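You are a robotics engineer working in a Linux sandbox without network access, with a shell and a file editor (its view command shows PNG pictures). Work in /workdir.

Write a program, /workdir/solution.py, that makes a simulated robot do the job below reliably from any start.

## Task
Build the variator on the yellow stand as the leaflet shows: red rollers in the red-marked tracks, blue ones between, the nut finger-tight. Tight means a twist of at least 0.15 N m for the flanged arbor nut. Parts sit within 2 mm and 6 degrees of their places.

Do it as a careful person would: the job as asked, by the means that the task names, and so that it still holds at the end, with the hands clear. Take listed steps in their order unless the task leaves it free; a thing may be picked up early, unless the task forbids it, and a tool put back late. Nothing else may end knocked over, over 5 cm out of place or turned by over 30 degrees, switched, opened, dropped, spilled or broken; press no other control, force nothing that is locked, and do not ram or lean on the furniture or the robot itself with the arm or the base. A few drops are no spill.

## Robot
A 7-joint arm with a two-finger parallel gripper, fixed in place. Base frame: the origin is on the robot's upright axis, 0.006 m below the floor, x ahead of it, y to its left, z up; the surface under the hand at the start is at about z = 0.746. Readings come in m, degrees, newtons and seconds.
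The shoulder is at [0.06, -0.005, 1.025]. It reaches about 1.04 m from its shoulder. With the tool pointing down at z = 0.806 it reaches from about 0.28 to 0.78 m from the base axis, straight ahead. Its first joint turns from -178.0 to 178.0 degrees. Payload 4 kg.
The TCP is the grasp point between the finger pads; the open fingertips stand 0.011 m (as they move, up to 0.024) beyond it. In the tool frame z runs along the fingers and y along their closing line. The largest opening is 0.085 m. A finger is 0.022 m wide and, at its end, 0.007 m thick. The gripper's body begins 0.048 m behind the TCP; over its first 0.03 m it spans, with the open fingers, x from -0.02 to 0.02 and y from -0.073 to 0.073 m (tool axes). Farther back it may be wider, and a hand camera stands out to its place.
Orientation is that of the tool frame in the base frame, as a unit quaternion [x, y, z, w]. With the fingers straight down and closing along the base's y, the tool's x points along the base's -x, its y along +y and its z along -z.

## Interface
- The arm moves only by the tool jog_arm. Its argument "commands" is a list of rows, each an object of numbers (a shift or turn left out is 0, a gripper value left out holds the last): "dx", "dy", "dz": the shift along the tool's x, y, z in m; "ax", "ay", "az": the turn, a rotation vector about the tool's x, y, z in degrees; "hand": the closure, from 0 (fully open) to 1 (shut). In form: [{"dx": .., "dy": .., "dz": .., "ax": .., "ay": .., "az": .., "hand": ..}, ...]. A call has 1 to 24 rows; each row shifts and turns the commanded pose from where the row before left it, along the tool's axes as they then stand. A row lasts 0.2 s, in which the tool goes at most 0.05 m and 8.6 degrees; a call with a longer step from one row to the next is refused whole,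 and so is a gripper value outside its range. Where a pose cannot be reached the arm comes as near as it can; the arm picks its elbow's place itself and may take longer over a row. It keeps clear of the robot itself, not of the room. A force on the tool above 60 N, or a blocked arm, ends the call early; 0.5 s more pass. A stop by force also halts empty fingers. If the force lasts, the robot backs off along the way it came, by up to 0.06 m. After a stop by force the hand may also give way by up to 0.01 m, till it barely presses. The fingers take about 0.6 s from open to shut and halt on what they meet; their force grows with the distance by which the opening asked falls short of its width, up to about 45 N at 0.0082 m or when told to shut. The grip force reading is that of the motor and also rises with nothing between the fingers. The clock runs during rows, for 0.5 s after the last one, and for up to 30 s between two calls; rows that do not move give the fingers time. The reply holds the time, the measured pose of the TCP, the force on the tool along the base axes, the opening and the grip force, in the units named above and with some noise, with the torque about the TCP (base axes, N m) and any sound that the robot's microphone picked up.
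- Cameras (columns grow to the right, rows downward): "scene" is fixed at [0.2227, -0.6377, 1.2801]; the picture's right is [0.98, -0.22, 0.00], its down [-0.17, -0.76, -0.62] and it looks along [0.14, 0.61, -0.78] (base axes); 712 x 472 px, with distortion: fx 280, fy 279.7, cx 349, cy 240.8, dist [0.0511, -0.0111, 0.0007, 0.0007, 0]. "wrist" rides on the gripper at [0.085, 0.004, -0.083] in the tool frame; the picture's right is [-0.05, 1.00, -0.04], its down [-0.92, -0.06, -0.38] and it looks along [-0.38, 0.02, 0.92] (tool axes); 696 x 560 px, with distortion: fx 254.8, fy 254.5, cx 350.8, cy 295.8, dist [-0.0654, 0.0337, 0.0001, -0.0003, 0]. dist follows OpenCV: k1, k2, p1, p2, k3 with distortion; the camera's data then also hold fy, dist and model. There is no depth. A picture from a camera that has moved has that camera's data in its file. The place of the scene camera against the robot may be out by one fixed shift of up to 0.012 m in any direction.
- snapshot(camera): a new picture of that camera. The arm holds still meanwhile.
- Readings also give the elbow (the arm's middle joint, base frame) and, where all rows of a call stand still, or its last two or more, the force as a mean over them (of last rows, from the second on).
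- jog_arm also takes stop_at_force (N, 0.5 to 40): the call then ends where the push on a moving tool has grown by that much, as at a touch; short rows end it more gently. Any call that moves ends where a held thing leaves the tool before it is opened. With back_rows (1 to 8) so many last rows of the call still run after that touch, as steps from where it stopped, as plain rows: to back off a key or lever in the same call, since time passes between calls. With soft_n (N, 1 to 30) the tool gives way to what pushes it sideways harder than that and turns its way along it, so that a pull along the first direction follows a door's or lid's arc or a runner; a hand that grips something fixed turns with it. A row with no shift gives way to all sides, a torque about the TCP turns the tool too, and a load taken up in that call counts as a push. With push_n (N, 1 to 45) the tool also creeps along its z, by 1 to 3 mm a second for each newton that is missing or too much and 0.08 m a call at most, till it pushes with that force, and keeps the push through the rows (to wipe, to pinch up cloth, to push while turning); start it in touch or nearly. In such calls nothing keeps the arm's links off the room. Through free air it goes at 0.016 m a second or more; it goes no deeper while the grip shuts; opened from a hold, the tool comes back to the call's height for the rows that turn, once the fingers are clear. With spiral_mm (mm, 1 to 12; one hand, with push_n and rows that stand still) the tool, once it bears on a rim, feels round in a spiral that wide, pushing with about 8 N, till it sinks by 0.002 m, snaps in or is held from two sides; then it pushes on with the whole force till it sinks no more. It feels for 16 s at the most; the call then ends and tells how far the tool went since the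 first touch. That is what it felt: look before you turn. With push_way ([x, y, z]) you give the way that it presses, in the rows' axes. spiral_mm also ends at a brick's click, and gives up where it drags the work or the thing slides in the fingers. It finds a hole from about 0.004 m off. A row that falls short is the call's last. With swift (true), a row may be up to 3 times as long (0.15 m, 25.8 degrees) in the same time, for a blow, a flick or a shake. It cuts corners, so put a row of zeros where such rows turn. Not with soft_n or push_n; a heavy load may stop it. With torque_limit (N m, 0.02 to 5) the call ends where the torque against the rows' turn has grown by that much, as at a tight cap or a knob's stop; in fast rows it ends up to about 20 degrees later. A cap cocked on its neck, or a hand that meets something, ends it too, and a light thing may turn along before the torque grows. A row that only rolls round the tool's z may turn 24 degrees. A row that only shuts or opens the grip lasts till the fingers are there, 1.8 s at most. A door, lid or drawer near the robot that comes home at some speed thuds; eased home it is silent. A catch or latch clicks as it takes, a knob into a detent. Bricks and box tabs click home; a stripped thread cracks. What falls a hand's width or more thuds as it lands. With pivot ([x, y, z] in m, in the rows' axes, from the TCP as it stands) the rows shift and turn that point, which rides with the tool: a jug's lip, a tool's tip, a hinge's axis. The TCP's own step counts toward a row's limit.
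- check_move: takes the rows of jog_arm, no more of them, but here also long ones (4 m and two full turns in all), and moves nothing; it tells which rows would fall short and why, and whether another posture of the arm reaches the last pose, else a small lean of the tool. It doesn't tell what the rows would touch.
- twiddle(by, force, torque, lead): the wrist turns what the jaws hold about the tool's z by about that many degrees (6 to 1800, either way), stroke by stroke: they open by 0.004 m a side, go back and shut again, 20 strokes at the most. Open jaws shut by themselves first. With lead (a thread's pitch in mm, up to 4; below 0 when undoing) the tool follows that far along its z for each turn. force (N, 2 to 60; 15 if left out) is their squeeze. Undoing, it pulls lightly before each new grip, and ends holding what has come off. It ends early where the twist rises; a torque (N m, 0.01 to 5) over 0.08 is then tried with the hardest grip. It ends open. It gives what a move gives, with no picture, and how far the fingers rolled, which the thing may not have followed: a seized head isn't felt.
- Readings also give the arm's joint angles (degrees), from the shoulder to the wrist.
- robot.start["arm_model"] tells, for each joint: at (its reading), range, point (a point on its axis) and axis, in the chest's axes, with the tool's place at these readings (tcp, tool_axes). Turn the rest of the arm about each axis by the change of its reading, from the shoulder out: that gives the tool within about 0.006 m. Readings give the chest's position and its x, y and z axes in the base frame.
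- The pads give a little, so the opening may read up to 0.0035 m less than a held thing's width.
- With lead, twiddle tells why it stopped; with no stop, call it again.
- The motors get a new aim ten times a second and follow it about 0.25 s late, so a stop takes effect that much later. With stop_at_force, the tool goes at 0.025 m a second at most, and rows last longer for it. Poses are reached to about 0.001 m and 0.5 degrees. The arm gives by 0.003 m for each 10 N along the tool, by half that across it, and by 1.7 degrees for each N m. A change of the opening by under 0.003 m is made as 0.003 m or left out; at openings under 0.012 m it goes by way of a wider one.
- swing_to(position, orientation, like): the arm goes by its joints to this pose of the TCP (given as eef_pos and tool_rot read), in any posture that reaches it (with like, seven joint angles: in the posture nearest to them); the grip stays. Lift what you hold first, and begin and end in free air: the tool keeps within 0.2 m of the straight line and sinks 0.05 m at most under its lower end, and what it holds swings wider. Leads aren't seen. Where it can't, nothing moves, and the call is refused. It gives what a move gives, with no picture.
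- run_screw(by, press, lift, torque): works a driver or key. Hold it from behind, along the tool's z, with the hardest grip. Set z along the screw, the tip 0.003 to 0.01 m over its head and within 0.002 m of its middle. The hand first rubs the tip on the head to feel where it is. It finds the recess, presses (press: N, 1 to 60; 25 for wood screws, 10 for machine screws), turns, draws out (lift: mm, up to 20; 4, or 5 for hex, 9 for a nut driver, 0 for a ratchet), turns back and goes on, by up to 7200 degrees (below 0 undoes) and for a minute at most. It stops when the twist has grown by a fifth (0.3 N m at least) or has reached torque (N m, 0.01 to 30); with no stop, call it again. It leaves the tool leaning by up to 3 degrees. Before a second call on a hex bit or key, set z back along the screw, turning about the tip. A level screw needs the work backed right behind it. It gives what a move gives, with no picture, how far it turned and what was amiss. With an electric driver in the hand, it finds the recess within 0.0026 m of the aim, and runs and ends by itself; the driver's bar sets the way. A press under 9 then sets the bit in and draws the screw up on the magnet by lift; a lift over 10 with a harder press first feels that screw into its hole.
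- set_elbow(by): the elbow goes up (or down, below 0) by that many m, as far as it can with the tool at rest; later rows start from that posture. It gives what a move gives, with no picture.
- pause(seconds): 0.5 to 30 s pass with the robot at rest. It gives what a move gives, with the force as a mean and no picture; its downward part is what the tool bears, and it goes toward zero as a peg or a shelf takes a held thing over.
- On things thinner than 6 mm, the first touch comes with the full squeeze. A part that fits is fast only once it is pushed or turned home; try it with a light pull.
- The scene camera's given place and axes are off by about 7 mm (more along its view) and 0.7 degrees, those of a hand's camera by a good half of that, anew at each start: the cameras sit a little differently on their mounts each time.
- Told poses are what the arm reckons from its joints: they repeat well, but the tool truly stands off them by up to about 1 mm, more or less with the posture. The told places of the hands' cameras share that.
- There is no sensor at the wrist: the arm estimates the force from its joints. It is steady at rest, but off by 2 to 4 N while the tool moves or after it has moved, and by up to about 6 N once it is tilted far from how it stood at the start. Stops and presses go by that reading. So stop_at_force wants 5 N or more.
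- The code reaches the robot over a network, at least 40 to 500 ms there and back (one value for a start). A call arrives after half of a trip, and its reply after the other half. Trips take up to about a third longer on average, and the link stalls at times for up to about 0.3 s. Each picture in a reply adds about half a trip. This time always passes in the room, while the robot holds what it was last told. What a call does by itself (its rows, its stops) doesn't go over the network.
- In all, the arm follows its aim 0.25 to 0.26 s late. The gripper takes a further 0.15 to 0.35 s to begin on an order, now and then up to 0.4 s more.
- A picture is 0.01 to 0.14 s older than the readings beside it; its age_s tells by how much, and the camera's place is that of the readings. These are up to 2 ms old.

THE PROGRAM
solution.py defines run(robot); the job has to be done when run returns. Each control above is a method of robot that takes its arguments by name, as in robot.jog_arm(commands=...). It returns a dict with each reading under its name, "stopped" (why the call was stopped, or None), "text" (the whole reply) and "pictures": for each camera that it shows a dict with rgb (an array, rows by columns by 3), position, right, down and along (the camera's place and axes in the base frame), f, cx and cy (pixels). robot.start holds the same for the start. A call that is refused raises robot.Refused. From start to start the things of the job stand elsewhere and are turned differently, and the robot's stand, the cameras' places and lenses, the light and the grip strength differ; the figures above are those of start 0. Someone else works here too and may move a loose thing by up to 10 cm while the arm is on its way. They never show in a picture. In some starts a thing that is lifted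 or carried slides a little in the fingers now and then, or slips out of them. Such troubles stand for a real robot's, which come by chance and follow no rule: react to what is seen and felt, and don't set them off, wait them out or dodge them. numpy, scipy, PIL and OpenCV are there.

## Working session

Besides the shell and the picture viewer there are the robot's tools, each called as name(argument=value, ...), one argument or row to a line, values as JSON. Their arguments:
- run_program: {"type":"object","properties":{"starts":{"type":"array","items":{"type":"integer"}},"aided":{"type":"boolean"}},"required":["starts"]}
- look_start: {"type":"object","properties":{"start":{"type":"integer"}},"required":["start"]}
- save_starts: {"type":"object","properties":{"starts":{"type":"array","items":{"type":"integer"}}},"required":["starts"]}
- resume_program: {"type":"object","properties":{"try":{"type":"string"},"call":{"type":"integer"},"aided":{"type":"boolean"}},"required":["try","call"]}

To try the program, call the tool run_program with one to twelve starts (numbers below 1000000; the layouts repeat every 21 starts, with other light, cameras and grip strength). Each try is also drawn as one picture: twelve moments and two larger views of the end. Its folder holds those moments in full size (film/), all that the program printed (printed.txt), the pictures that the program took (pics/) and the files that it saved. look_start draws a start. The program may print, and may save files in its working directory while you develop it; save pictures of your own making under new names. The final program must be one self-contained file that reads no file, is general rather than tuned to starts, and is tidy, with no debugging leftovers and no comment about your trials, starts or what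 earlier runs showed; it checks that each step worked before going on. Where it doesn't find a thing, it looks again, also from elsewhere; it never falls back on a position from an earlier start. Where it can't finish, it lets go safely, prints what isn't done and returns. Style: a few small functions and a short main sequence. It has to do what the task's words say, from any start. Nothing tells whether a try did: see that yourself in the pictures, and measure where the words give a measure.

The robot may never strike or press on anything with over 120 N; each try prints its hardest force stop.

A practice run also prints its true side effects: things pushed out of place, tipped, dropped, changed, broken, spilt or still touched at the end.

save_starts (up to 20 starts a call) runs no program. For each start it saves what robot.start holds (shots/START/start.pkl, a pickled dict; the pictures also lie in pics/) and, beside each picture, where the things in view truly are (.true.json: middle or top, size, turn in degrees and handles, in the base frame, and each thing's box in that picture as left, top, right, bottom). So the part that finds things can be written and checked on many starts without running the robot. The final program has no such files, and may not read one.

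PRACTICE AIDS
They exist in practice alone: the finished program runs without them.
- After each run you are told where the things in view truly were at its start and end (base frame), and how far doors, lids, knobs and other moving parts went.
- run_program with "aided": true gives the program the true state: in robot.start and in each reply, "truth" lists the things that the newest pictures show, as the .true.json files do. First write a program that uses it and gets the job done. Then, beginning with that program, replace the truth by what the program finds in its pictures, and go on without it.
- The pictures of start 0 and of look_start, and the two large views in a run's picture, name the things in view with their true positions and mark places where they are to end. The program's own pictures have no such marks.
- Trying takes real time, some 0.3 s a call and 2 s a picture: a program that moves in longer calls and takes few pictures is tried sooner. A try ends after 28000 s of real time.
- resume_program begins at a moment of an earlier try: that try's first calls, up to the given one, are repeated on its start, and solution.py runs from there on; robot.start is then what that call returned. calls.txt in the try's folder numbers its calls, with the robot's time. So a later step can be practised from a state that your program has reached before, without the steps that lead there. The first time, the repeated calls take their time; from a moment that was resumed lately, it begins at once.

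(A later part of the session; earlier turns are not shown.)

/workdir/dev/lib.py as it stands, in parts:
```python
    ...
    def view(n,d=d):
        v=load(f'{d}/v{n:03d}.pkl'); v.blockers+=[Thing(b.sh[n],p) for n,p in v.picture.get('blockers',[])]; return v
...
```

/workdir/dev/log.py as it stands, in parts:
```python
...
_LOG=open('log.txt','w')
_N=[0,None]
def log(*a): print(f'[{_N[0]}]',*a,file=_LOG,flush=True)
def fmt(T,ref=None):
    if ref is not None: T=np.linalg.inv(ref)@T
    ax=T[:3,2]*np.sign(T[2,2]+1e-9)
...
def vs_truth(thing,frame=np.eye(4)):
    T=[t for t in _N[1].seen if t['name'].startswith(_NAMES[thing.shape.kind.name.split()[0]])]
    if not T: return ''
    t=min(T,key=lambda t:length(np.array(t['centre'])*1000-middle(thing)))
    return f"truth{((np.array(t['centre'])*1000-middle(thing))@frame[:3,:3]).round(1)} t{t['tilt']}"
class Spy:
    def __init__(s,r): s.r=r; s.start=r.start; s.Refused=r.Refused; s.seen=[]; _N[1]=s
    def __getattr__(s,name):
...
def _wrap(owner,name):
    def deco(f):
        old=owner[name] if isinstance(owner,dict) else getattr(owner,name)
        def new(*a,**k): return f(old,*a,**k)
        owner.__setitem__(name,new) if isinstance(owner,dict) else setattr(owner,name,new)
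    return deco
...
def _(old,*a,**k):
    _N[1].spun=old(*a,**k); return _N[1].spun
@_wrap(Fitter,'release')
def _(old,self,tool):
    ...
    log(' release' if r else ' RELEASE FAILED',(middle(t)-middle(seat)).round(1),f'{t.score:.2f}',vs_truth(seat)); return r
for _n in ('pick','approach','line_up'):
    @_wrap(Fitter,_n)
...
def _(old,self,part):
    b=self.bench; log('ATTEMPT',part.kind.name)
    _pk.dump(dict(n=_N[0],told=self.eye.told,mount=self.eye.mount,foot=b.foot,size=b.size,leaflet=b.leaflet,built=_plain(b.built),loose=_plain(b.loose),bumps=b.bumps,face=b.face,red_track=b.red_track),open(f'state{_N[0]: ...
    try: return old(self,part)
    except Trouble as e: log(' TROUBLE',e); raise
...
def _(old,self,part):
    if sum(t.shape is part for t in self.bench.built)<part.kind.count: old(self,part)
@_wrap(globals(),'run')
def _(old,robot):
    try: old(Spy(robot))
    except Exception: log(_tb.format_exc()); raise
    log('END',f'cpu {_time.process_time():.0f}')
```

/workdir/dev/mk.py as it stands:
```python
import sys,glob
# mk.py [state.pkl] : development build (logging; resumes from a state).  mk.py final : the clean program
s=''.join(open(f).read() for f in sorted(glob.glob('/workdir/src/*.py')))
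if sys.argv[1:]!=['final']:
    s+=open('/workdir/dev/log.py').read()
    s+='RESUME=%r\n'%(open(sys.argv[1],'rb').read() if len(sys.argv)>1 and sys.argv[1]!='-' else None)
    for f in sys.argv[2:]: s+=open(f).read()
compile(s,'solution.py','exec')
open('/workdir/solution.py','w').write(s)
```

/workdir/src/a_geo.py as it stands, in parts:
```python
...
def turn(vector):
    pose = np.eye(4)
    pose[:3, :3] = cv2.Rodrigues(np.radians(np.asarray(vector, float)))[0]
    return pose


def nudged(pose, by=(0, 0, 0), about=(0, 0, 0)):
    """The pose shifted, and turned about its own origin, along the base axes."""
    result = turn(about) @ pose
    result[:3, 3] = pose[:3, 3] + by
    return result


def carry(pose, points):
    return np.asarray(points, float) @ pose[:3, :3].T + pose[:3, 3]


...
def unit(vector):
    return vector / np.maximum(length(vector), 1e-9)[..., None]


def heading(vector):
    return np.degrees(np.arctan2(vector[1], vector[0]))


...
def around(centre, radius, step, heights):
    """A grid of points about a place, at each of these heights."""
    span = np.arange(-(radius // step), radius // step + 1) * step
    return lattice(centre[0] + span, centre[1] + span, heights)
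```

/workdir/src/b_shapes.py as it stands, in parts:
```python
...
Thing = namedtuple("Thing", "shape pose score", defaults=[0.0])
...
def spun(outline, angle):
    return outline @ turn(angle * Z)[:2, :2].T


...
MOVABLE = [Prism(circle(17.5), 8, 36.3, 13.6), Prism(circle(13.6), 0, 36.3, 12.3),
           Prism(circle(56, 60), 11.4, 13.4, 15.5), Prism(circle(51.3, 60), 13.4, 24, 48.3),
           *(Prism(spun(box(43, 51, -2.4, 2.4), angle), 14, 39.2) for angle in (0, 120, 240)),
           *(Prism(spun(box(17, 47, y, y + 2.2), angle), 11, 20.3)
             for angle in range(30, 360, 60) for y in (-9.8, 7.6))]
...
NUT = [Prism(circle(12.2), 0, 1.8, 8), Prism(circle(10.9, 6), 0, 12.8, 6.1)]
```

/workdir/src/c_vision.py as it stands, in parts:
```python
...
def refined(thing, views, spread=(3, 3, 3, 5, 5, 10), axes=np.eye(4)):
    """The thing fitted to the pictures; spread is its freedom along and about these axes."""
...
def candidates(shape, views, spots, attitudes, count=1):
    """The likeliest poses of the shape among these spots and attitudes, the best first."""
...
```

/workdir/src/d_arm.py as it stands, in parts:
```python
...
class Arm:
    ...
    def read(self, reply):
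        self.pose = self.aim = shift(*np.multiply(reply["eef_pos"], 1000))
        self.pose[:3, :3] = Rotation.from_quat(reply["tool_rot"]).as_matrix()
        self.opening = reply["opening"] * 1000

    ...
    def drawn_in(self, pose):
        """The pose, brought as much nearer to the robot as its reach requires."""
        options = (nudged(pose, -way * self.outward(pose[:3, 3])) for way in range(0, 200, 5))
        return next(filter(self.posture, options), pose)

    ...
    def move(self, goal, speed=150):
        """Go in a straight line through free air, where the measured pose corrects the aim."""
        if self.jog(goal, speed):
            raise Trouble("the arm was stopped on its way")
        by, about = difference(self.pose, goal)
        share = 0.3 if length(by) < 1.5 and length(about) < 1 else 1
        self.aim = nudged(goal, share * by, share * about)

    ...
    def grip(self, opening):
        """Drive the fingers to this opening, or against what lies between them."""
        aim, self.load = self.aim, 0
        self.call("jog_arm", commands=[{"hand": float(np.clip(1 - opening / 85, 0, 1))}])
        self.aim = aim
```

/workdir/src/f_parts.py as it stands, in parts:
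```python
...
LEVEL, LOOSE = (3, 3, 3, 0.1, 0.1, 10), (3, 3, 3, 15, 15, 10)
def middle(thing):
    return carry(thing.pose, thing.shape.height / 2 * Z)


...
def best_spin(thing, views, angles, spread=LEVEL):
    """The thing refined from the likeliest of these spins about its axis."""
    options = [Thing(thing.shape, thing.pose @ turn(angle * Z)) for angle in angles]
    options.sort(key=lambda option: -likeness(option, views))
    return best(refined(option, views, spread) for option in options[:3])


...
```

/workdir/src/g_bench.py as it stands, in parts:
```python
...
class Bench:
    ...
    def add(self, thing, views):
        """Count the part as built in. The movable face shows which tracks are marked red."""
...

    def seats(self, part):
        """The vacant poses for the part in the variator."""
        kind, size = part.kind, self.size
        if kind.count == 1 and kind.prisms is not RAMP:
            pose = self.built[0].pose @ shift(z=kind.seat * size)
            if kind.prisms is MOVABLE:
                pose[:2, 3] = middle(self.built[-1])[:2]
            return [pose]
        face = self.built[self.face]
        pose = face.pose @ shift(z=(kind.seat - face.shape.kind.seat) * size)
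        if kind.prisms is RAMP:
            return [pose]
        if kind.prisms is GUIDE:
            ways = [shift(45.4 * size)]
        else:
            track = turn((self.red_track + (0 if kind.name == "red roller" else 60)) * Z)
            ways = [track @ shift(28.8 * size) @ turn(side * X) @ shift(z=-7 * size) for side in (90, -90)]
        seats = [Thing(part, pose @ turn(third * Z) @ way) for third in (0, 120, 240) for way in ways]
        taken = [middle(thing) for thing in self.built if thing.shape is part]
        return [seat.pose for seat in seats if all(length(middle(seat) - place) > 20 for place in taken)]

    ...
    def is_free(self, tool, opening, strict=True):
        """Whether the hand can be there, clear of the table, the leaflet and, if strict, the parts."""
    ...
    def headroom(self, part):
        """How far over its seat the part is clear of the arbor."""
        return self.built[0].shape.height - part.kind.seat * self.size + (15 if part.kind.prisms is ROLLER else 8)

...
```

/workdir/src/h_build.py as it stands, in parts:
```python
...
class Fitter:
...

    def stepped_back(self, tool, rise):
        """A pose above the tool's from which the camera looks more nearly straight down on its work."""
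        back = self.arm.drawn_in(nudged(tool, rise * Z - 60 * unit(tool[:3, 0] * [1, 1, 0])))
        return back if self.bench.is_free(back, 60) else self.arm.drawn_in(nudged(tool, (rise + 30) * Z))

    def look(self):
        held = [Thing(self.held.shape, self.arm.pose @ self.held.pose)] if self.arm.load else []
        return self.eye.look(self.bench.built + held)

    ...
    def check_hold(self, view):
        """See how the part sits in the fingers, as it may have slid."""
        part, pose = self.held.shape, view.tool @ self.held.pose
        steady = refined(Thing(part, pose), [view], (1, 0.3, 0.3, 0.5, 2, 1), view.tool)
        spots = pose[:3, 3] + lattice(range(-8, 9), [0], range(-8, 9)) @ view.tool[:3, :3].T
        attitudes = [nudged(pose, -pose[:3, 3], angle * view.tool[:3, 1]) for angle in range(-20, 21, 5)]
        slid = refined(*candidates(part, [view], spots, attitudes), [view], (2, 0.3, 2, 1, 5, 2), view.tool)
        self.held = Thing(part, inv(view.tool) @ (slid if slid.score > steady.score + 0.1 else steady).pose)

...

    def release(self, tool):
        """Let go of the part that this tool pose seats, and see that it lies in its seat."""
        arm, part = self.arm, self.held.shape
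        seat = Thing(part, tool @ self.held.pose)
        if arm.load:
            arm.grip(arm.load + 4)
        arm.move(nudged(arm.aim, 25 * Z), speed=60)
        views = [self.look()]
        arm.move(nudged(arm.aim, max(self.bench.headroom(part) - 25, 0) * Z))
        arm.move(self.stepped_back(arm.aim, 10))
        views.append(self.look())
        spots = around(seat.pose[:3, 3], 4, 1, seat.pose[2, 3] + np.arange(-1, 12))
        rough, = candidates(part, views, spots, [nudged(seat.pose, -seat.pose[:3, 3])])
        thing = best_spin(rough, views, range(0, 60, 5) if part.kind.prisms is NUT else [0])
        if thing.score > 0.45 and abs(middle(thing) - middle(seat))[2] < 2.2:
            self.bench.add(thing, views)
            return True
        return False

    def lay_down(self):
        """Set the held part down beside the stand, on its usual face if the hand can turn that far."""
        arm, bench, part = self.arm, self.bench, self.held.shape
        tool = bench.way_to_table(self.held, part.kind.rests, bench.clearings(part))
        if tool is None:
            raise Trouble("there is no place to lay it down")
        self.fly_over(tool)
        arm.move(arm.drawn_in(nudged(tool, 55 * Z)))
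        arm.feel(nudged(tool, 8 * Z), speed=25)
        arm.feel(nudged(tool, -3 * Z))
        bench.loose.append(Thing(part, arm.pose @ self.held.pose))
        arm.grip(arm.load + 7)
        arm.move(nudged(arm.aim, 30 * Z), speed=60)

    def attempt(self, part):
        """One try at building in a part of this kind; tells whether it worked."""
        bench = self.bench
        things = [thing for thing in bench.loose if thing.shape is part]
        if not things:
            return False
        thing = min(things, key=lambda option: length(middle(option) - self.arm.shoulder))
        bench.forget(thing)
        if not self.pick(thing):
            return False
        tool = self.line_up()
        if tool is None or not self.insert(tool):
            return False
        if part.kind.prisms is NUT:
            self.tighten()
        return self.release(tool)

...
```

View /workdir/tmp/a.png

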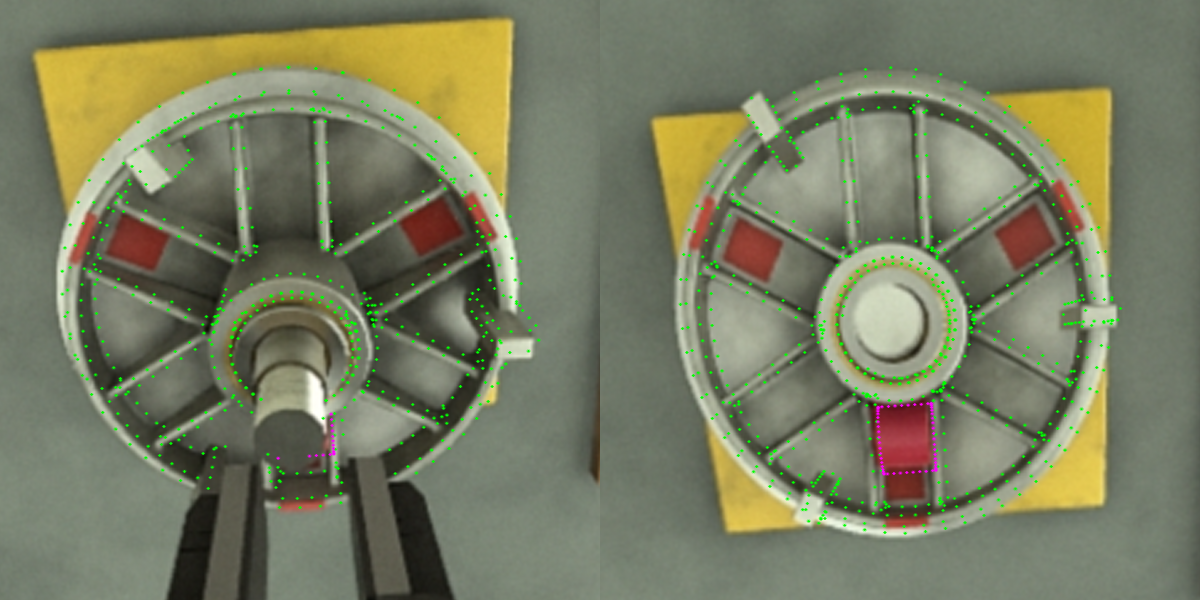

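```bash
cd /workdir && python3 - <<'E'
p='src/g_bench.py'; s=open(p).read()
s=s.replace('''    def seats(self, part):
''','''    def confirm(self, part, views):
        """Whether the views show one more such part in its seat; if so, it counts as built in."""
        angles = range(0, part.kind.period if part.kind.prisms in (MOVABLE, NUT) else 1, 5)
        for seat in self.seats(part):
            home = best_spin(Thing(part, seat), views, angles, (2, 2, 0.3, 0.1, 0.1, 3))
            spots = around(seat[:3, 3], 4, 1, seat[2, 3] + np.arange(12))
            found = refined(*candidates(part, views, spots, [attitude(home.pose)]), views, LOOSE)
            proud = found.pose[2, 3] > seat[2, 3] + 2.2 and found.score > home.score + 0.1
            if home.score > 0.55 and not proud:
                self.add(home, views)
                return True
        return False

    def seats(self, part):
''')
s=s.replace("part.kind.prisms in (MOVABLE, NUT)",'part.kind.name in ("movable face", "nut")')
open(p,'w').write(s)
p='src/a_geo.py'; s=open(p).read()
s=s.replace('''def carry(pose, points):''','''def attitude(pose):
    return nudged(pose, -pose[:3, 3])


def carry(pose, points):''')
open(p,'w').write(s)
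p='src/h_build.py'; s=open(p).read()
a=s.index('    def release(self, tool):'); b=s.index('    def lay_down(self):')
s=s[:a]+'''    def release(self):
        """Let go of the seated part, and see that it stays in its seat."""
        arm, part = self.arm, self.held.shape
        if arm.load:
            arm.grip(arm.load + 4)
        arm.move(nudged(arm.aim, 25 * Z), speed=60)
        views = [self.look()]
        arm.move(nudged(arm.aim, max(self.bench.headroom(part) - 25, 0) * Z))
        for viewpoint in [self.stepped_back(arm.aim, 10, *way) for way in ((45, 35), (100, -35))]:
            arm.move(viewpoint)
            views.append(self.look())
        return self.bench.confirm(part, views)

'''+s[b:]
s=s.replace("return self.release(tool)","return self.release()")
s=s.replace('''    def stepped_back(self, tool, rise):
        """A pose above the tool's from which the camera looks more nearly straight down on its work."""
        back = self.arm.drawn_in(nudged(tool, rise * Z - 60 * unit(tool[:3, 0] * [1, 1, 0])))
        return back if self.bench.is_free(back, 60) else self.arm.drawn_in(nudged(tool, (rise + 30) * Z))
''','''    def stepped_back(self, tool, rise, back=60, aside=0):
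        """A pose above the tool's from which the camera looks more nearly straight down on its work."""
        pose = self.arm.drawn_in(nudged(tool, carry(turn(heading(tool[:, 0]) * Z), [-back, aside, rise])))
        return pose if self.bench.is_free(pose, 60) else self.arm.drawn_in(nudged(tool, (rise + 30) * Z))
''')
s=s.replace("attitudes = [nudged(pose, -pose[:3, 3], angle * view.tool[:3, 1]) for angle in range(-20, 21, 5)]","attitudes = [turn(angle * view.tool[:3, 1]) @ attitude(pose) for angle in range(-20, 21, 5)]")
open(p,'w').write(s)
p='dev/log.py'; s=open(p).read()
a=s.index("@_wrap(Fitter,'release')"); b=s.index("for _n in ('pick'")
s=s[:a]+'''@_wrap(Bench,'confirm')
def _(old,self,part,views):
    S=[Thing(part,p) for p in self.seats(part)]; _N[1].spun=[]; r=old(self,part,views); L=_N[1].spun; t=L[-1]; seat=S[len(L)-1]
    log(' confirm' if r else ' NOT CONFIRMED',(middle(t)-middle(seat)).round(1),' '.join(f'{t.score:.2f}' for t in L),vs_truth(t)); return r
'''+s[b:]
s=s.replace("    _N[1].spun=old(*a,**k); return _N[1].spun\n","    r=old(*a,**k); _N[1].spun.append(r); return r\n").replace("s.seen=[]; _N[1]=s","s.seen=[]; s.spun=[]; s.tries=0; _N[1]=s")
s=s.replace("    b=self.bench; log('ATTEMPT',part.kind.name)\n","    b=self.bench; log('ATTEMPT',part.kind.name); _N[1].tries+=1\n    if _N[1].tries>MAXTRIES: raise _Quit()\n")
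s=s.replace("<part.kind.count: old(self,part)","<part.kind.count: _N[1].tries=0; old(self,part)")
s=s.replace("    except Exception: log(_tb","    except _Quit: log('QUIT')\n    except Exception: log(_tb")
s=s.replace("_N=[0,None]\n","_N=[0,None]\nMAXTRIES=3\nclass _Quit(BaseException): pass\n")
open(p,'w').write(s)
E
python3 dev/mk.py
```

```text
(no output)
```

run_program(
  starts=[0,2,3,8],
  aided=true,
)

```text
start 0: the program ran to its end; ended at 944 s after 533 calls; force stops 0; side effects: none; picture: runs/019_start0/film.png
truly, at the start (base frame, m): finned drive face middle [0.611, -0.162, 0.768], turned -175.0 degrees; brass shim middle [0.211, -0.428, 0.764], turned 21.0 degrees; long sliding boss middle [0.407, -0.141, 0.773], turned 40.0 degrees; movable drive face middle [0.461, -0.207, 0.773], turned -179.0 degrees; red weight roller middle [0.345, -0.541, 0.764], turned -105.0 degrees; blue weight roller middle [0.272, -0.587, 0.763], turned -134.0 degrees; red weight roller middle [0.308, -0.576, 0.763], turned 38.0 degrees; blue weight roller middle [0.268, -0.54, 0.763], turned -131.0 degrees; red weight roller middle [0.314, -0.509, 0.763], turned -40.0 degrees; blue weight roller middle [0.27, -0.493, 0.763], turned 38.0 degrees; notched ramp plate middle [0.52, -0.064, 0.77], turned -29.0 degrees; slide guide middle [0.091, -0.489, 0.753], turned 83.0 degrees; slide guide middle [0.205, -0.504, 0.761], turned 156.0 degrees; slide guide middle [0.229, -0.562, 0.761], turned 139.0 degrees; short spacer collar middle [0.185, -0.462, 0.76], turned 17.0 degrees; arbor washer middle [0.124, -0.529, 0.764], turned -117.0 degrees
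truly, at the end (base frame, m): finned drive face middle [0.361, -0.366, 0.782], turned 147.0 degrees; movable drive face middle [0.361, -0.366, 0.816], turned 104.0 degrees; notched ramp plate middle [0.361, -0.366, 0.831], turned -16.0 degrees; slide guide middle [0.35, -0.324, 0.83], turned 104.0 degrees; slide guide middle [0.33, -0.396, 0.83], turned -136.0 degrees; slide guide middle [0.403, -0.378, 0.83], turned -16.0 degrees; short spacer collar middle [0.361, -0.366, 0.843], turned 42.0 degrees; arbor washer middle [0.361, -0.367, 0.85], turned -86.0 degrees; flanged arbor nut middle [0.361, -0.366, 0.857], turned -96.0 degrees; variator arbor middle [0.361, -0.366, 0.804], turned -132.0 degrees; pulley board middle [0.519, -0.154, 0.76], turned -140.0 degrees; roller board middle [0.227, -0.54, 0.756], turned -131.0 degrees; variator leaflet middle [0.583, -0.576, 0.878], turned -126.0 degrees
The variator is built and its nut is tight.

start 2: the program ran to its end; ended at 360 s after 191 calls; force stops 0; side effects: none; picture: runs/019_start2/film.png
truly, at the start (base frame, m): finned drive face middle [0.788, -0.136, 0.755], turned -102.0 degrees; brass shim middle [0.174, -0.446, 0.759], turned 29.0 degrees; long sliding boss middle [0.445, -0.222, 0.769], turned -133.0 degrees; movable drive face middle [0.539, -0.302, 0.769], turned -45.0 degrees; red weight roller middle [0.304, -0.563, 0.758], turned -133.0 degrees; blue weight roller middle [0.233, -0.639, 0.758], turned -140.0 degrees; red weight roller middle [0.244, -0.604, 0.758], turned -167.0 degrees; blue weight roller middle [0.214, -0.707, 0.758], turned -73.0 degrees; red weight roller middle [0.234, -0.487, 0.758], turned 174.0 degrees; blue weight roller middle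 [0.16, -0.555, 0.758], turned 23.0 degrees; notched ramp plate middle [0.568, -0.141, 0.766], turned -156.0 degrees; slide guide middle [0.255, -0.552, 0.756], turned 171.0 degrees; slide guide middle [0.188, -0.576, 0.756], turned 117.0 degrees; slide guide middle [0.291, -0.519, 0.756], turned -53.0 degrees; short spacer collar middle [0.103, -0.484, 0.755], turned 101.0 degrees; arbor washer middle [0.079, -0.546, 0.759], turned -134.0 degrees
truly, at the end (base frame, m): finned drive face middle [0.291, -0.354, 0.755], turned -157.0 degrees; brass shim middle [0.174, -0.446, 0.759], turned 29.0 degrees; long sliding boss middle [0.445, -0.222, 0.769], turned -133.0 degrees; movable drive face middle [0.539, -0.302, 0.769], turned -45.0 degrees; red weight roller middle [0.304, -0.563, 0.758], turned -133.0 degrees; blue weight roller middle [0.233, -0.639, 0.758], turned -140.0 degrees; red weight roller middle [0.244, -0.604, 0.758], turned -167.0 degrees; blue weight roller middle [0.214, -0.707, 0.758], turned -73.0 degrees; red weight roller middle [0.234, -0.487, 0.758], turned 174.0 degrees; blue weight roller middle [0.16, -0.555, 0.758], turned 23.0 degrees; notched ramp plate middle [0.568, -0.141, 0.766], turned -156.0 degrees; slide guide middle [0.255, -0.552, 0.756], turned 171.0 degrees; slide guide middle [0.188, -0.576, 0.756], turned 117.0 degrees; slide guide middle [0.291, -0.519, 0.756], turned -53.0 degrees; short spacer collar middle [0.103, -0.484, 0.755], turned 101.0 degrees; arbor washer middle [0.079, -0.546, 0.759], turned -134.0 degrees

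start 3: the program ran to its end; ended at 179 s after 78 calls; force stops 0; side effects: none; picture: runs/019_start3/film.png
truly, at the start (base frame, m): finned drive face middle [0.672, -0.317, 0.773], turned -104.0 degrees; brass shim middle [0.15, -0.546, 0.768], turned -135.0 degrees; long sliding boss middle [0.455, -0.255, 0.778], turned 113.0 degrees; movable drive face middle [0.562, -0.395, 0.778], turned -126.0 degrees; red weight roller middle [0.304, -0.632, 0.768], turned 60.0 degrees; blue weight roller middle [0.174, -0.611, 0.768], turned -99.0 degrees; red weight roller middle [0.267, -0.641, 0.768], turned 90.0 degrees; blue weight roller middle [0.237, -0.576, 0.768], turned 150.0 degrees; red weight roller middle [0.28, -0.591, 0.768], turned 116.0 degrees; blue weight roller middle [0.243, -0.678, 0.768], turned -23.0 degrees; notched ramp plate middle [0.587, -0.209, 0.775], turned -153.0 degrees; slide guide middle [0.305, -0.671, 0.766], turned -133.0 degrees; slide guide middle [0.278, -0.726, 0.766], turned 151.0 degrees; slide guide middle [0.231, -0.628, 0.766], turned 36.0 degrees; short spacer collar middle [0.244, -0.537, 0.756], turned 32.0 degrees; arbor washer middle [0.081, -0.665, 0.769], turned 41.0 degrees
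truly, at the end (base frame, m): finned drive face middle [0.648, -0.368, 0.792], turned -85.0 degrees; brass shim middle [0.15, -0.546, 0.768], turned -135.0 degrees; long sliding boss middle [0.455, -0.255, 0.778], turned 113.0 degrees; movable drive face middle [0.561, -0.396, 0.778], turned -128.0 degrees; red weight roller middle [0.304, -0.632, 0.768], turned 60.0 degrees; blue weight roller middle [0.174, -0.611, 0.768], turned -99.0 degrees; red weight roller middle [0.267, -0.641, 0.768], turned 90.0 degrees; blue weight roller middle [0.237, -0.576, 0.768], turned 150.0 degrees; red weight roller middle [0.28, -0.591, 0.768], turned 116.0 degrees; blue weight roller middle [0.243, -0.678, 0.768], turned -23.0 degrees; notched ramp plate middle [0.587, -0.209, 0.775], turned -153.0 degrees; slide guide middle [0.305, -0.671, 0.766], turned -133.0 degrees; slide guide middle [0.278, -0.726, 0.766], turned 151.0 degrees; slide guide middle [0.231, -0.628, 0.766], turned 36.0 degrees; short spacer collar middle [0.244, -0.537, 0.756], turned 32.0 degrees; arbor washer middle [0.081, -0.665, 0.769], turned 41.0 degrees

start 8: the program ran to its end; ended at 532 s after 293 calls; force stops 0; side effects: none; picture: runs/019_start8/film.png
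truly, at the start (base frame, m): finned drive face middle [0.621, -0.275, 0.763], turned 57.0 degrees; brass shim middle [0.128, -0.491, 0.759], turned 46.0 degrees; long sliding boss middle [0.319, -0.25, 0.768], turned 40.0 degrees; movable drive face middle [0.445, -0.361, 0.768], turned 40.0 degrees; red weight roller middle [0.146, -0.641, 0.758], turned 43.0 degrees; blue weight roller middle [0.208, -0.63, 0.758], turned 11.0 degrees; red weight roller middle [0.24, -0.604, 0.758], turned -45.0 degrees; blue weight roller middle [0.087, -0.507, 0.758], turned -68.0 degrees; red weight roller middle [0.177, -0.51, 0.758], turned 40.0 degrees; blue weight roller middle [0.145, -0.693, 0.758], turned -50.0 degrees; notched ramp plate middle [0.479, -0.177, 0.765], turned -170.0 degrees; slide guide middle [0.147, -0.608, 0.756], turned 119.0 degrees; slide guide middle [0.222, -0.575, 0.756], turned -141.0 degrees; slide guide middle [0.171, -0.556, 0.756], turned 104.0 degrees; short spacer collar middle [0.056, -0.673, 0.755], turned 28.0 degrees; arbor washer middle [0.024, -0.578, 0.759], turned -153.0 degrees
truly, at the end (base frame, m): finned drive face middle [0.335, -0.497, 0.777], turned 22.0 degrees; long sliding boss middle [0.335, -0.497, 0.812], turned 25.0 degrees; movable drive face middle [0.335, -0.497, 0.812], turned -11.0 degrees; red weight roller middle [0.331, -0.522, 0.81], turned 79.0 degrees; blue weight roller middle [0.208, -0.629, 0.758], turned 11.0 degrees; red weight roller middle [0.24, -0.603, 0.758], turned -45.0 degrees; blue weight roller middle [0.087, -0.507, 0.758], turned -68.0 degrees; red weight roller middle [0.316, -0.48, 0.81], turned 140.0 degrees; blue weight roller middle [0.145, -0.693, 0.758], turned -50.0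 degrees; notched ramp plate middle [0.479, -0.177, 0.765], turned -170.0 degrees; slide guide middle [0.147, -0.608, 0.756], turned 119.0 degrees; slide guide middle [0.222, -0.574, 0.756], turned -141.0 degrees; slide guide middle [0.171, -0.556, 0.756], turned 104.0 degrees; short spacer collar middle [0.056, -0.673, 0.755], turned 28.0 degrees; arbor washer middle [0.024, -0.578, 0.759], turned -153.0 degrees; flanged arbor nut middle [0.06, -0.527, 0.756], turned -98.0 degrees
```

```bash
cd /workdir; dev/lg 019_start0 | grep -v -E 'ATTEMPT|t[0-9]+ \| tilt' | tail -n +22
```

```text
[184] register [-0. 0.1 -0. ] face [ 0.3 -0.2 0.1] [-0. -0. -0.] 1.05 spin 0.1
[187] insert [-0.9]
[195] confirm [-0.3 -1.1 0. ] 0.77 truth[1.5 3.7 0. ] t17
[212] register [-0. 0.1 0.2] face [0. 0.2 0.6] [ 0. -0. 0.2] 1.06 spin 0.3
[215] insert [-0.6]
[223] confirm [-2.1 -1.3 0.1] 0.91 truth[ 0.2 0. -0.7] t11
[240] register [-0. 0. -0.2] face [ 0.1 -0.4 -0.4] [ 0. -0. -0.1] 1.01 spin 0.2
[243] insert [-2.3]
[251] confirm [-1.1 0.1 -0.1] 0.73 truth[-2.2 1.1 0.9] t5
[268] register [ 0. 0. -0.1] face [-0.3 1.4 -0.4] [-0. -0. -3.5] 0.99 spin -3.3
[271] insert [-0.6]
[279] confirm [-0.1 0.3 0.1] 0.70 truth[-0.8 -2.7 0.1] t11
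[287] NO approach 20.400000000000002
[287] NO pick 20.400000000000002
[287] SEEK
[295] look_for 2s blue 0.93 [ 218.3 -596.5 762.8] lean[-89.9 -3. ] yaw91.5 1
[327] register [-0.1 -0. -0. ] face [-0.6 -0.2 0.2] [ 0. 0. -0.6] 0.99 spin -3.9
[330] insert [-1.8]
[338] confirm [ 0.1 -0.3 0.1] 0.71 truth[ 3.9 0.4 -0.1] t14
[355] register [0.1 0. 0.1] face [ 0.8 -0.1 0.4] [0. 0. 0.1] 0.97 spin -3.7
[355] hold [ 0.1 -0.1 -0. ] [-0.2 -0.2 -0.1] 0.89 truth[ 0. 0.4 -0.5] t0
[357] insert [-0.2]
[365] confirm [-0.2 0.1 -0.7] 0.98 truth[ 0.6 -0.5 0.3] t0
[382] register [0.1 0.1 0.2] face [0.1 0.1 0.1] [0. 0. 0.] 0.74 spin -3.7
[382] hold [0.2 0. 0. ] [-0.1 0.1 0.2] 0.52 truth[ 0.1 -0.3 -0.4] t1
[385] insert [-2.2]
[393] confirm [ 0.5 -0.6 -0.2] 0.21 0.00 1.17 truth[ 0.3 -0.3 -0.2] t0
[410] register [-0.1 -0.4 -0.3] face [ 0.2 -0. 0. ] [-0. -0. -0.5] 0.68 spin -4.3
[410] hold [-0.1 -0.1 0. ] [ 0.1 -0.1 -0.1] 0.82 truth[ 1.3 0.1 -1.3] t0
[413] insert [-1.0]
[421] confirm [ 0.3 -0.4 -0.5] 1.18 truth[ 0.4 -0.1 -0. ] t0
[438] register [ 0.2 -0.3 0.2] face [-0.1 -0.2 0. ] [-0. 0. 0.3] 0.75 spin -3.9
[438] hold [-0.2 -0.1 0. ] [-0. 0.2 -0.3] 0.81 truth[ 0.9 0.2 -0.6] t1
[441] insert [-1.1]
[449] confirm [-0.4 -0. -0.4] 1.20 truth[ 0.6 -0.1 -0.1] t0
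[466] register [-0.2 0.5 -0.1] face [-0.2 -0.1 0.3] [-0. -0. -0.6] 0.95 spin -4.5
[466] hold [-0.4 0.2 -0. ] [ 0.2 -2.3 0. ] 1.02 truth[ 1.8 -0.7 -1.4] t0
[468] insert [-0.3]
[476] confirm [ 0.1 0. -0.2] 0.73 truth[ 0.6 -1. 0.3] t0
[493] register [-0.1 0.1 -0.2] face [0. 0. 0.3] [0. 0. 2.2] 0.92 spin -2.3
[493] hold [-0.6 -0.1 -0.1] [ 0. 0.3 -0. ] 0.87 truth[ 1. -0.7 -0.9] t0
[495] insert [-0.1]
[503] confirm [ 0.2 -0.4 -0. ] 0.88 truth[ 0.6 -0.7 0.6] t0
[520] register [ 0.1 -0.1 0.3] face [-0. -0.1 0.5] [0. 0. 6.1] 0.91 spin 3.7
[520] hold [ 0.1 -0.1 0.1] [ 0. 0.3 -0.3] 0.99 
[522] insert [0.1]
[523] TEXT twiddle ['fingers rolled: 910.0', 'strokes: 6']
[524] TEXT twiddle ['fingers rolled: 900.0', 'strokes: 6']
[525] TEXT twiddle ['fingers rolled: 181.0', 'strokes: 4', 'stopped: the twist at the wrist rose to the torque asked for']
[532] confirm [ 0.3 0.2 -0.5] 1.19 
[533] END cpu 142
```

```bash
cd /workdir && dev/lg 019_start2 | cut -c1-210; echo; dev/lg 019_start3| cut -c1-210; echo; dev/lg 019_start8 | cut -c1-210| tail -n +28
```

```text
[27] cal [-1.61 2.65 -1.3 -0.22 0.1 -0.07] [ 407.9 -470.8 739.7] lean[0. 0.] yaw-132.2 k 0.996 1.01
[27] look_for 193s finn 1.07 mova 1.03 ramp 1.01 wash 1.06 blue 1.07 boss 1.04 blue 1.03 coll 0.99 red 1.01 red 0.98 blue 0.98 shim 0.94 red 0.96 slid 0.84 nut 0.83 slid 0.75 slid 0.66 17
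[27] ATTEMPT finned face
[27] grasp finned face 1.07 [ 788. -136. 14.9] r740 t0 | tilt 5 yaw 2 w 30.3 0s
[34] grasp finned face 1.02 [ 787.8 -136. 15.9] r740 t0 truth[0.1 0. 0.6] t0 | tilt 5 yaw 1 w 30.3 0s
[43] register [0. 0.1 0. ]
[43] hold [-0.3 -0. -0. ] [-0.1 -0.4 -0. ] 0.92 truth[-0.7 0.5 0.9] t0
[74] insert [4.3, 4.2, 4.4, 4.2, 4.4, 4.3, 4.3, 4.4, 4.6, 4.9, 4.3, 4.3, 4.1, 4.2]
[74] LAY_DOWN
[81] ATTEMPT finned face
[81] grasp finned face 0.00 [ 290.9 -354.2 16.4] r423 t0 truth[ 161.6 -28.9 -125.5] t0 | tilt 0 yaw 2 w 30.3 0s
[89] grasp finned face 1.01 [ 291. -354.7 15.6] r423 t0 truth[-0.6 -0.4 0.4] t0 | tilt -0 yaw 2 w 30.3 0s
[98] register [-0.4 0.2 0.1]
[98] hold [-0. -0. -0.1] [ 0. -0.2 0. ] 0.93 truth[-0.4 -0.3 0.3] t0
[129] insert [4.6, 4.6, 4.4, 4.7, 4.5, 4.5, 4.6, 4.5, 4.8, 5.0, 4.7, 4.6, 4.3, 4.4]
[129] LAY_DOWN
[136] ATTEMPT finned face
[136] grasp finned face 0.00 [ 290.6 -353.4 15.5] r422 t0 truth[ 162.2 -27.9 -127.9] t0 | tilt 0 yaw 2 w 30.3 0s
[144] grasp finned face 1.00 [ 290.4 -353.7 15.5] r422 t0 truth[0. 0.5 0.3] t0 | tilt -0 yaw 1 w 30.3 0s
[153] register [-0.2 0.1 0.1]
[153] hold [ 0.2 0. -0. ] [-0.1 -0.1 0. ] 0.93 truth[-0.1 -0.2 0.7] t0
[184] insert [4.4, 4.3, 4.3, 4.8, 4.4, 4.3, 4.6, 4.8, 4.8, 4.5, 4.6, 4.4, 4.4, 4.5]
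[184] LAY_DOWN
[191] ATTEMPT finned face
[191] QUIT
[191] END cpu 115

[27] cal [-1.44 -0.39 4.87 0.01 0.2 -0. ] [ 381.8 -488.8 748.6] lean[0. 0.] yaw174.0 k 0.997 1.05
[27] look_for 158s mova 1.06 finn 1.01 ramp 0.97 shim 1.09 blue 1.12 boss 1.07 wash 1.05 red 1.08 blue 1.08 slid 1.05 blue 1.06 slid 1.03 red 1.02 nut 0.99 red 1.00 coll 0.97 slid 0.92 17
[27] ATTEMPT finned face
[27] grasp finned face 1.01 [ 672.3 -316.7 23.6] r689 t0 | tilt 0 yaw -0 w 30.3 0s
[34] grasp finned face 1.04 [ 672.1 -316.7 24.4] r689 t0 truth[ 0. 0.3 -0. ] t0 | tilt -0 yaw 2 w 30.3 0s
[38] TEXT jog_arm ['stopped in row 3: the held thing left the tool; the commanded pose is now the measured one']
[38] TROUBLE it slipped out of the fingers
[38] SEEK
[46] look_for 2s finn 1.03 [ 672.9 -316.8 758.2] lean[-0. 0.] yaw-3.5 1
[46] ATTEMPT finned face
[46] grasp finned face 1.03 [ 672.9 -316.8 24. ] r690 t0 | tilt -0 yaw -1 w 30.3 0s
[53] grasp finned face 1.05 [ 673. -316.8 24.5] r690 t0 truth[-0.8 0.6 0.1] t0 | tilt -0 yaw -0 w 30.3 0s
[59] TEXT swing_to ['stopped: the held thing left the tool; the commanded pose is now the measured one']
[59] TROUBLE it slipped out of the fingers
[59] SEEK
[66] look_for 1s finn 0.98 [ 644.2 -371.7 778.4] lean[-15.4 16.2] yaw-6.9 1
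[66] ATTEMPT finned face
[66] grasp finned face 0.98 [ 648.1 -367.9 43.2] r694 t22 | tilt -2 yaw 73 w 30.3 0s
[70] NO approach 37.199999999999996
[70] NO pick 37.199999999999996
[70] SEEK
[78] look_for 1s finn 0.96 [ 644.2 -371.7 778.1] lean[-15.2 16.2] yaw-4.6 1
[78] ATTEMPT finned face
[78] QUIT
[78] END cpu 92

[125] insert [3.7, 0.1]
[133] confirm [-0.2 -0.1 -0.2] 0.82 truth[ 0.9 0.4 -0. ] t0
[133] ATTEMPT movable face
[133] grasp movable face 1.06 [ 446. -360.5 28.1] r528 t0 | tilt -0 yaw 23 w 33.9 0s
[141] grasp movable face 1.16 [ 445.5 -361. 28.4] r528 t0 truth[-0.4 0.2 0.5] t0 | tilt 0 yaw 23 w 33.9 0s
[150] register [ 0.2 0. -0.1]
[150] hold [ 0.2 0.2 -0.2] [-0.2 0.1 0.5] 1.10 truth[-0.1 -0. 0. ] t0
[153] insert [-0.2]
[161] confirm [-0.2 0.2 0. ] 1.07 truth[-0. 0.2 -0.2] t0
[161] ATTEMPT red roller
[161] grasp red roller 0.94 [ 177.4 -510.2 17.4] r523 t90 | tilt 0 yaw -60 w 13.7 0s
[169] grasp red roller 1.11 [ 177.3 -510.6 19.2] r524 t89 truth[-0.2 0.7 1.2] t0 | tilt 0 yaw -63 w 13.7 0s
[178] register [-0.1 0.1 -0. ] face [-0.2 -0. 0.1] [-0. -0. -0.] 1.04 spin -0.0
[181] insert [-1.5]
[189] confirm [-0.3 -0.5 -0.2] 0.12 0.18 0.11 0.17 0.54 0.77 truth[ 1.7 -1. -0.4] t16
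[189] ATTEMPT red roller
[189] grasp red roller 0.83 [ 240.4 -603.6 18.5] r630 t90 | tilt 0 yaw 28 w 13.7 0s
[194] NO approach 20.9
[194] NO pick 20.9
[194] SEEK
[202] look_for 4s 0
[218] look_for 8s red 0.93 [ 905.3 -126. 766.9] lean[-66.2 -60.9] yaw132.6 1
[218] ATTEMPT red roller
[218] grasp red roller 0.95 [ 145.6 -641.2 18.3] r647 t90 | tilt 0 yaw -56 w 13.7 0s
[225] grasp red roller 0.94 [ 146. -640.9 18.8] r646 t90 truth[-0.6 0.6 0.8] t0 | tilt 0 yaw -55 w 13.7 0s
[234] register [ 0.1 -0.1 0.1] face [0.3 0.3 0.3] [-0. 0. 0.8] 1.06 spin 0.8
[237] insert [-1.9]
[245] confirm [ 0.5 -0.4 -0.1] 0.78 truth[ 0.6 3. -0.7] t11
[245] ATTEMPT red roller
[245] grasp red roller 0.93 [ 909.9 -131.1 26.8] r860 t90 | tilt 60 yaw 51 w 13.7 0s
[250] NO approach 20.400000000000002
[250] NO pick 20.400000000000002
[250] SEEK
[258] look_for 2s red 0.67 [1018.5 -17.5 756.4] lean[59.3 67.7] yaw-41.1 1
[258] ATTEMPT red roller
[258] TROUBLE there is no way to take it
[258] SEEK
[265] look_for 2s 0
[281] look_for 8s red 0.86 [ 901.4 -130.2 760.4] lean[-64.4 -62.9] yaw135.0 1
[281] ATTEMPT red roller
[281] grasp red roller 0.86 [ 906.2 -135.1 20.4] r857 t90 | tilt 25 yaw -41 w 17.3 0s
[285] NO approach 24.8
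[285] NO pick 24.8
[285] SEEK
[293] look_for 1s red 0.63 [1032.2 49. 757.7] lean[63.5 63.8] yaw-45.9 1
[293] ATTEMPT red roller
[293] QUIT
[293] END cpu 152
```

```bash
cd /workdir && grep -E '^\[(3[5-9]|4[4-9]|5[0-2])\]' runs/019_start2/log.txt | tr -s ' ' | cut -c1-170; echo;  grep -E '^\[(3[5-9]|5[4-9])\]' runs/019_start3/log.txt | tr -s ' ' | cut -c1-170; dev/lg 019_start8 | grep -E 'insert|cal|TROUBLE|NO|TEXT' | head -8; dev/lg 019_start0 | grep -E 'insert' | head -4
```

```text
[35] jog_arm 1 [ 788.7 -135.8 804.8] F [-0.1, 0.6, 0.6] M [-0.04, 0.0, 0.01] w 37.6 0.1 q347 [1.1, 22.6, 1.2] t 102.5 
[36] jog_arm 7 {'stop_at_force': 7} [ 789. -135.8 787.1] F [-0.8, 0.9, 0.7] M [-0.04, -0.05, -0.03] w 37.6 0.1 q347 [1.0, 23.9, 1.3] t 104.6 
[37] jog_arm 1 [ 788.9 -135.9 787.5] F [-0.4, 0.8, -0.3] M [0.03, -0.03, -0.05] w 30.4 35.1 q347 [0.8, 25.6, 1.4] t 106.0 
[38] jog_arm 3 [ 788.8 -135.7 817.2] F [1.2, -0.1, -3.9] M [0.04, 0.07, -0.09] w 30.4 35.0 q347 [0.9, 22.7, 1.4] t 107.4 
[39] jog_arm 5 [ 765. -132.1 940.1] F [0.1, 0.6, -2.1] M [-0.05, -0.05, -0.04] w 30.4 35.1 q347 [0.9, 19.5, 1.3] t 109.2 
[44] jog_arm 1 [ 408.2 -471.5 914.9] F [0.0, 0.6, -1.3] M [-0.13, 0.04, 0.04] w 30.4 34.7 q347 [1.5, 74.2, 2.6] t 116.3 
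[45] jog_arm 24 {'stop_at_force': 7} [ 408. -471.3 866.7] F [-0.2, 0.8, -2.2] M [-0.03, -0.15, 0.01] w 30.4 35.2 q347 [1.6, 78.1, 2.8] t 121.9 
[46] jog_arm 24 {'stop_at_force': 7} [ 408. -471.6 818.6] F [-0.4, -0.4, -0.9] M [0.09, -0.12, 0.14] w 30.4 35.0 q347 [1.6, 80.6, 3.1] t 127.5 
[47] jog_arm 6 {'stop_at_force': 7} [ 408.4 -471.9 813.6] F [-0.1, 0.4, -0.3] M [0.04, 0.0, 0.13] w 30.1 34.0 q347 [1.6, 81.2, 3.2] t 129.5 STOP
[48] jog_arm 1 [ 408.5 -471.2 817.1] F [0.6, 0.6, -4.0] M [-0.25, 0.0, -0.06] w 30.1 34.7 q347 [2.0, 79.9, 2.9] t 130.4 
[49] jog_arm 6 {'stop_at_force': 7} [ 408.6 -471.5 813.5] F [-1.5, 1.2, -2.1] M [-0.19, -0.24, 0.05] w 30.1 35.1 q347 [2.0, 80.0, 3.0] t 132.2 STOP
[50] jog_arm 1 [ 408.4 -471.7 817.6] F [-1.5, -0.5, -3.3] M [0.03, -0.24, 0.11] w 30.1 34.8 q347 [1.7, 80.0, 3.4] t 133.2 
[51] jog_arm 6 {'stop_at_force': 7} [ 408.6 -472.1 813.7] F [0.3, 1.2, -1.8] M [-0.17, 0.02, 0.1] w 30.1 35.1 q347 [1.7, 80.7, 3.4] t 135.0 STOP
[52] jog_arm 1 [ 408.4 -471.9 817.7] F [0.2, 0.0, -2.7] M [-0.05, -0.01, -0.02] w 30.1 34.9 q347 [1.8, 80.6, 3.4] t 136.0 

[35] jog_arm 1 [ 672.7 -316.7 822.5] F [0.0, -0.7, 0.6] M [0.0, 0.01, 0.04] w 38.1 0.1 q347 [0.1, 37.4, 1.8] t 105.4 
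[36] jog_arm 7 {'stop_at_force': 7} [ 672.5 -316.7 804.6] F [-0.1, 0.3, -1.6] M [-0.14, 0.01, 0.11] w 38.1 0.0 q347 [0.2, 38.7, 1.8] t 107.8 
[37] jog_arm 1 [ 672.6 -316.7 804.8] F [-0.1, 0.3, -1.6] M [-0.13, 0.0, 0.12] w 29.5 20.2 q347 [0.2, 38.7, 1.8] t 109.5 
[38] jog_arm 3 [ 672.7 -316.5 834.9] F [0.2, 1.4, -2.2] M [-0.28, 0.13, 0.03] w 20.1 0.1 q347 [0.2, 36.5, 1.8] t 111.1 STOP
[38] TEXT jog_arm ['stopped in row 3: the held thing left the tool; the commanded pose is now the measured one']
[38] TROUBLE it slipped out of the fingers
[38] SEEK
[39] jog_arm 4 [ 672.3 -316.7 949. ] F [0.2, -1.7, -0.2] M [0.17, 0.04, -0.03] w 20.1 0.1 q347 [0.6, 17.4, 1.7] t 112.8 
[54] jog_arm 1 [ 672.6 -316.3 822.4] F [2.0, 0.2, 1.8] M [-0.09, 0.36, 0.08] w 37.5 0.1 q347 [1.1, 36.8, 0.5] t 135.8 
[55] jog_arm 7 {'stop_at_force': 7} [ 672.5 -316.2 803.8] F [-0.1, 1.3, 2.0] M [-0.28, 0.04, 0.06] w 37.5 0.1 q347 [1.2, 38.1, 0.5] t 138.1 
[56] jog_arm 1 [ 672.4 -316.3 804. ] F [0.0, 0.8, 2.9] M [-0.28, 0.09, 0.11] w 29.5 18.8 q347 [1.2, 38.1, 0.5] t 139.6 
[57] jog_arm 3 [ 672. -315.9 833.5] F [0.0, -0.2, -1.7] M [-0.09, 0.04, 0.15] w 29.5 19.4 q347 [1.2, 36.2, 0.5] t 141.1 
[58] jog_arm 4 [ 668.3 -314.1 949. ] F [0.4, -1.2, -2.7] M [0.04, 0.2, 0.04] w 29.5 19.1 q347 [1.6, 19.6, 0.3] t 142.9 
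[59] swing_to 0 [ 623.9 -362.1 955.8] F [-2.0, -0.9, 0.7] M [0.06, -0.23, 0.0] w 20.5 0.1 q347 [2.1, 29.4, 0.7] t 144.8 STOP
[59] TEXT swing_to ['stopped: the held thing left the tool; the commanded pose is now the measured one']
[59] TROUBLE it slipped out of the fingers
[59] SEEK
[27] cal [ 0.22 -5.49 1.48 -0.04 -0.07 -0.3 ] [ 335.7 -497.1 740.1] lean[0. 0.] yaw-131.3 k 0.981 1.05
[47] insert [2.0]
[75] insert [0.4]
[96] NO pick 31.2
[125] insert [3.7, 0.1]
[153] insert [-0.2]
[181] insert [-1.5]
[194] NO approach 20.9
[47] insert [1.1]
[75] insert [-0.5]
[103] insert [-0.1]
[131] insert [-0.3]
```

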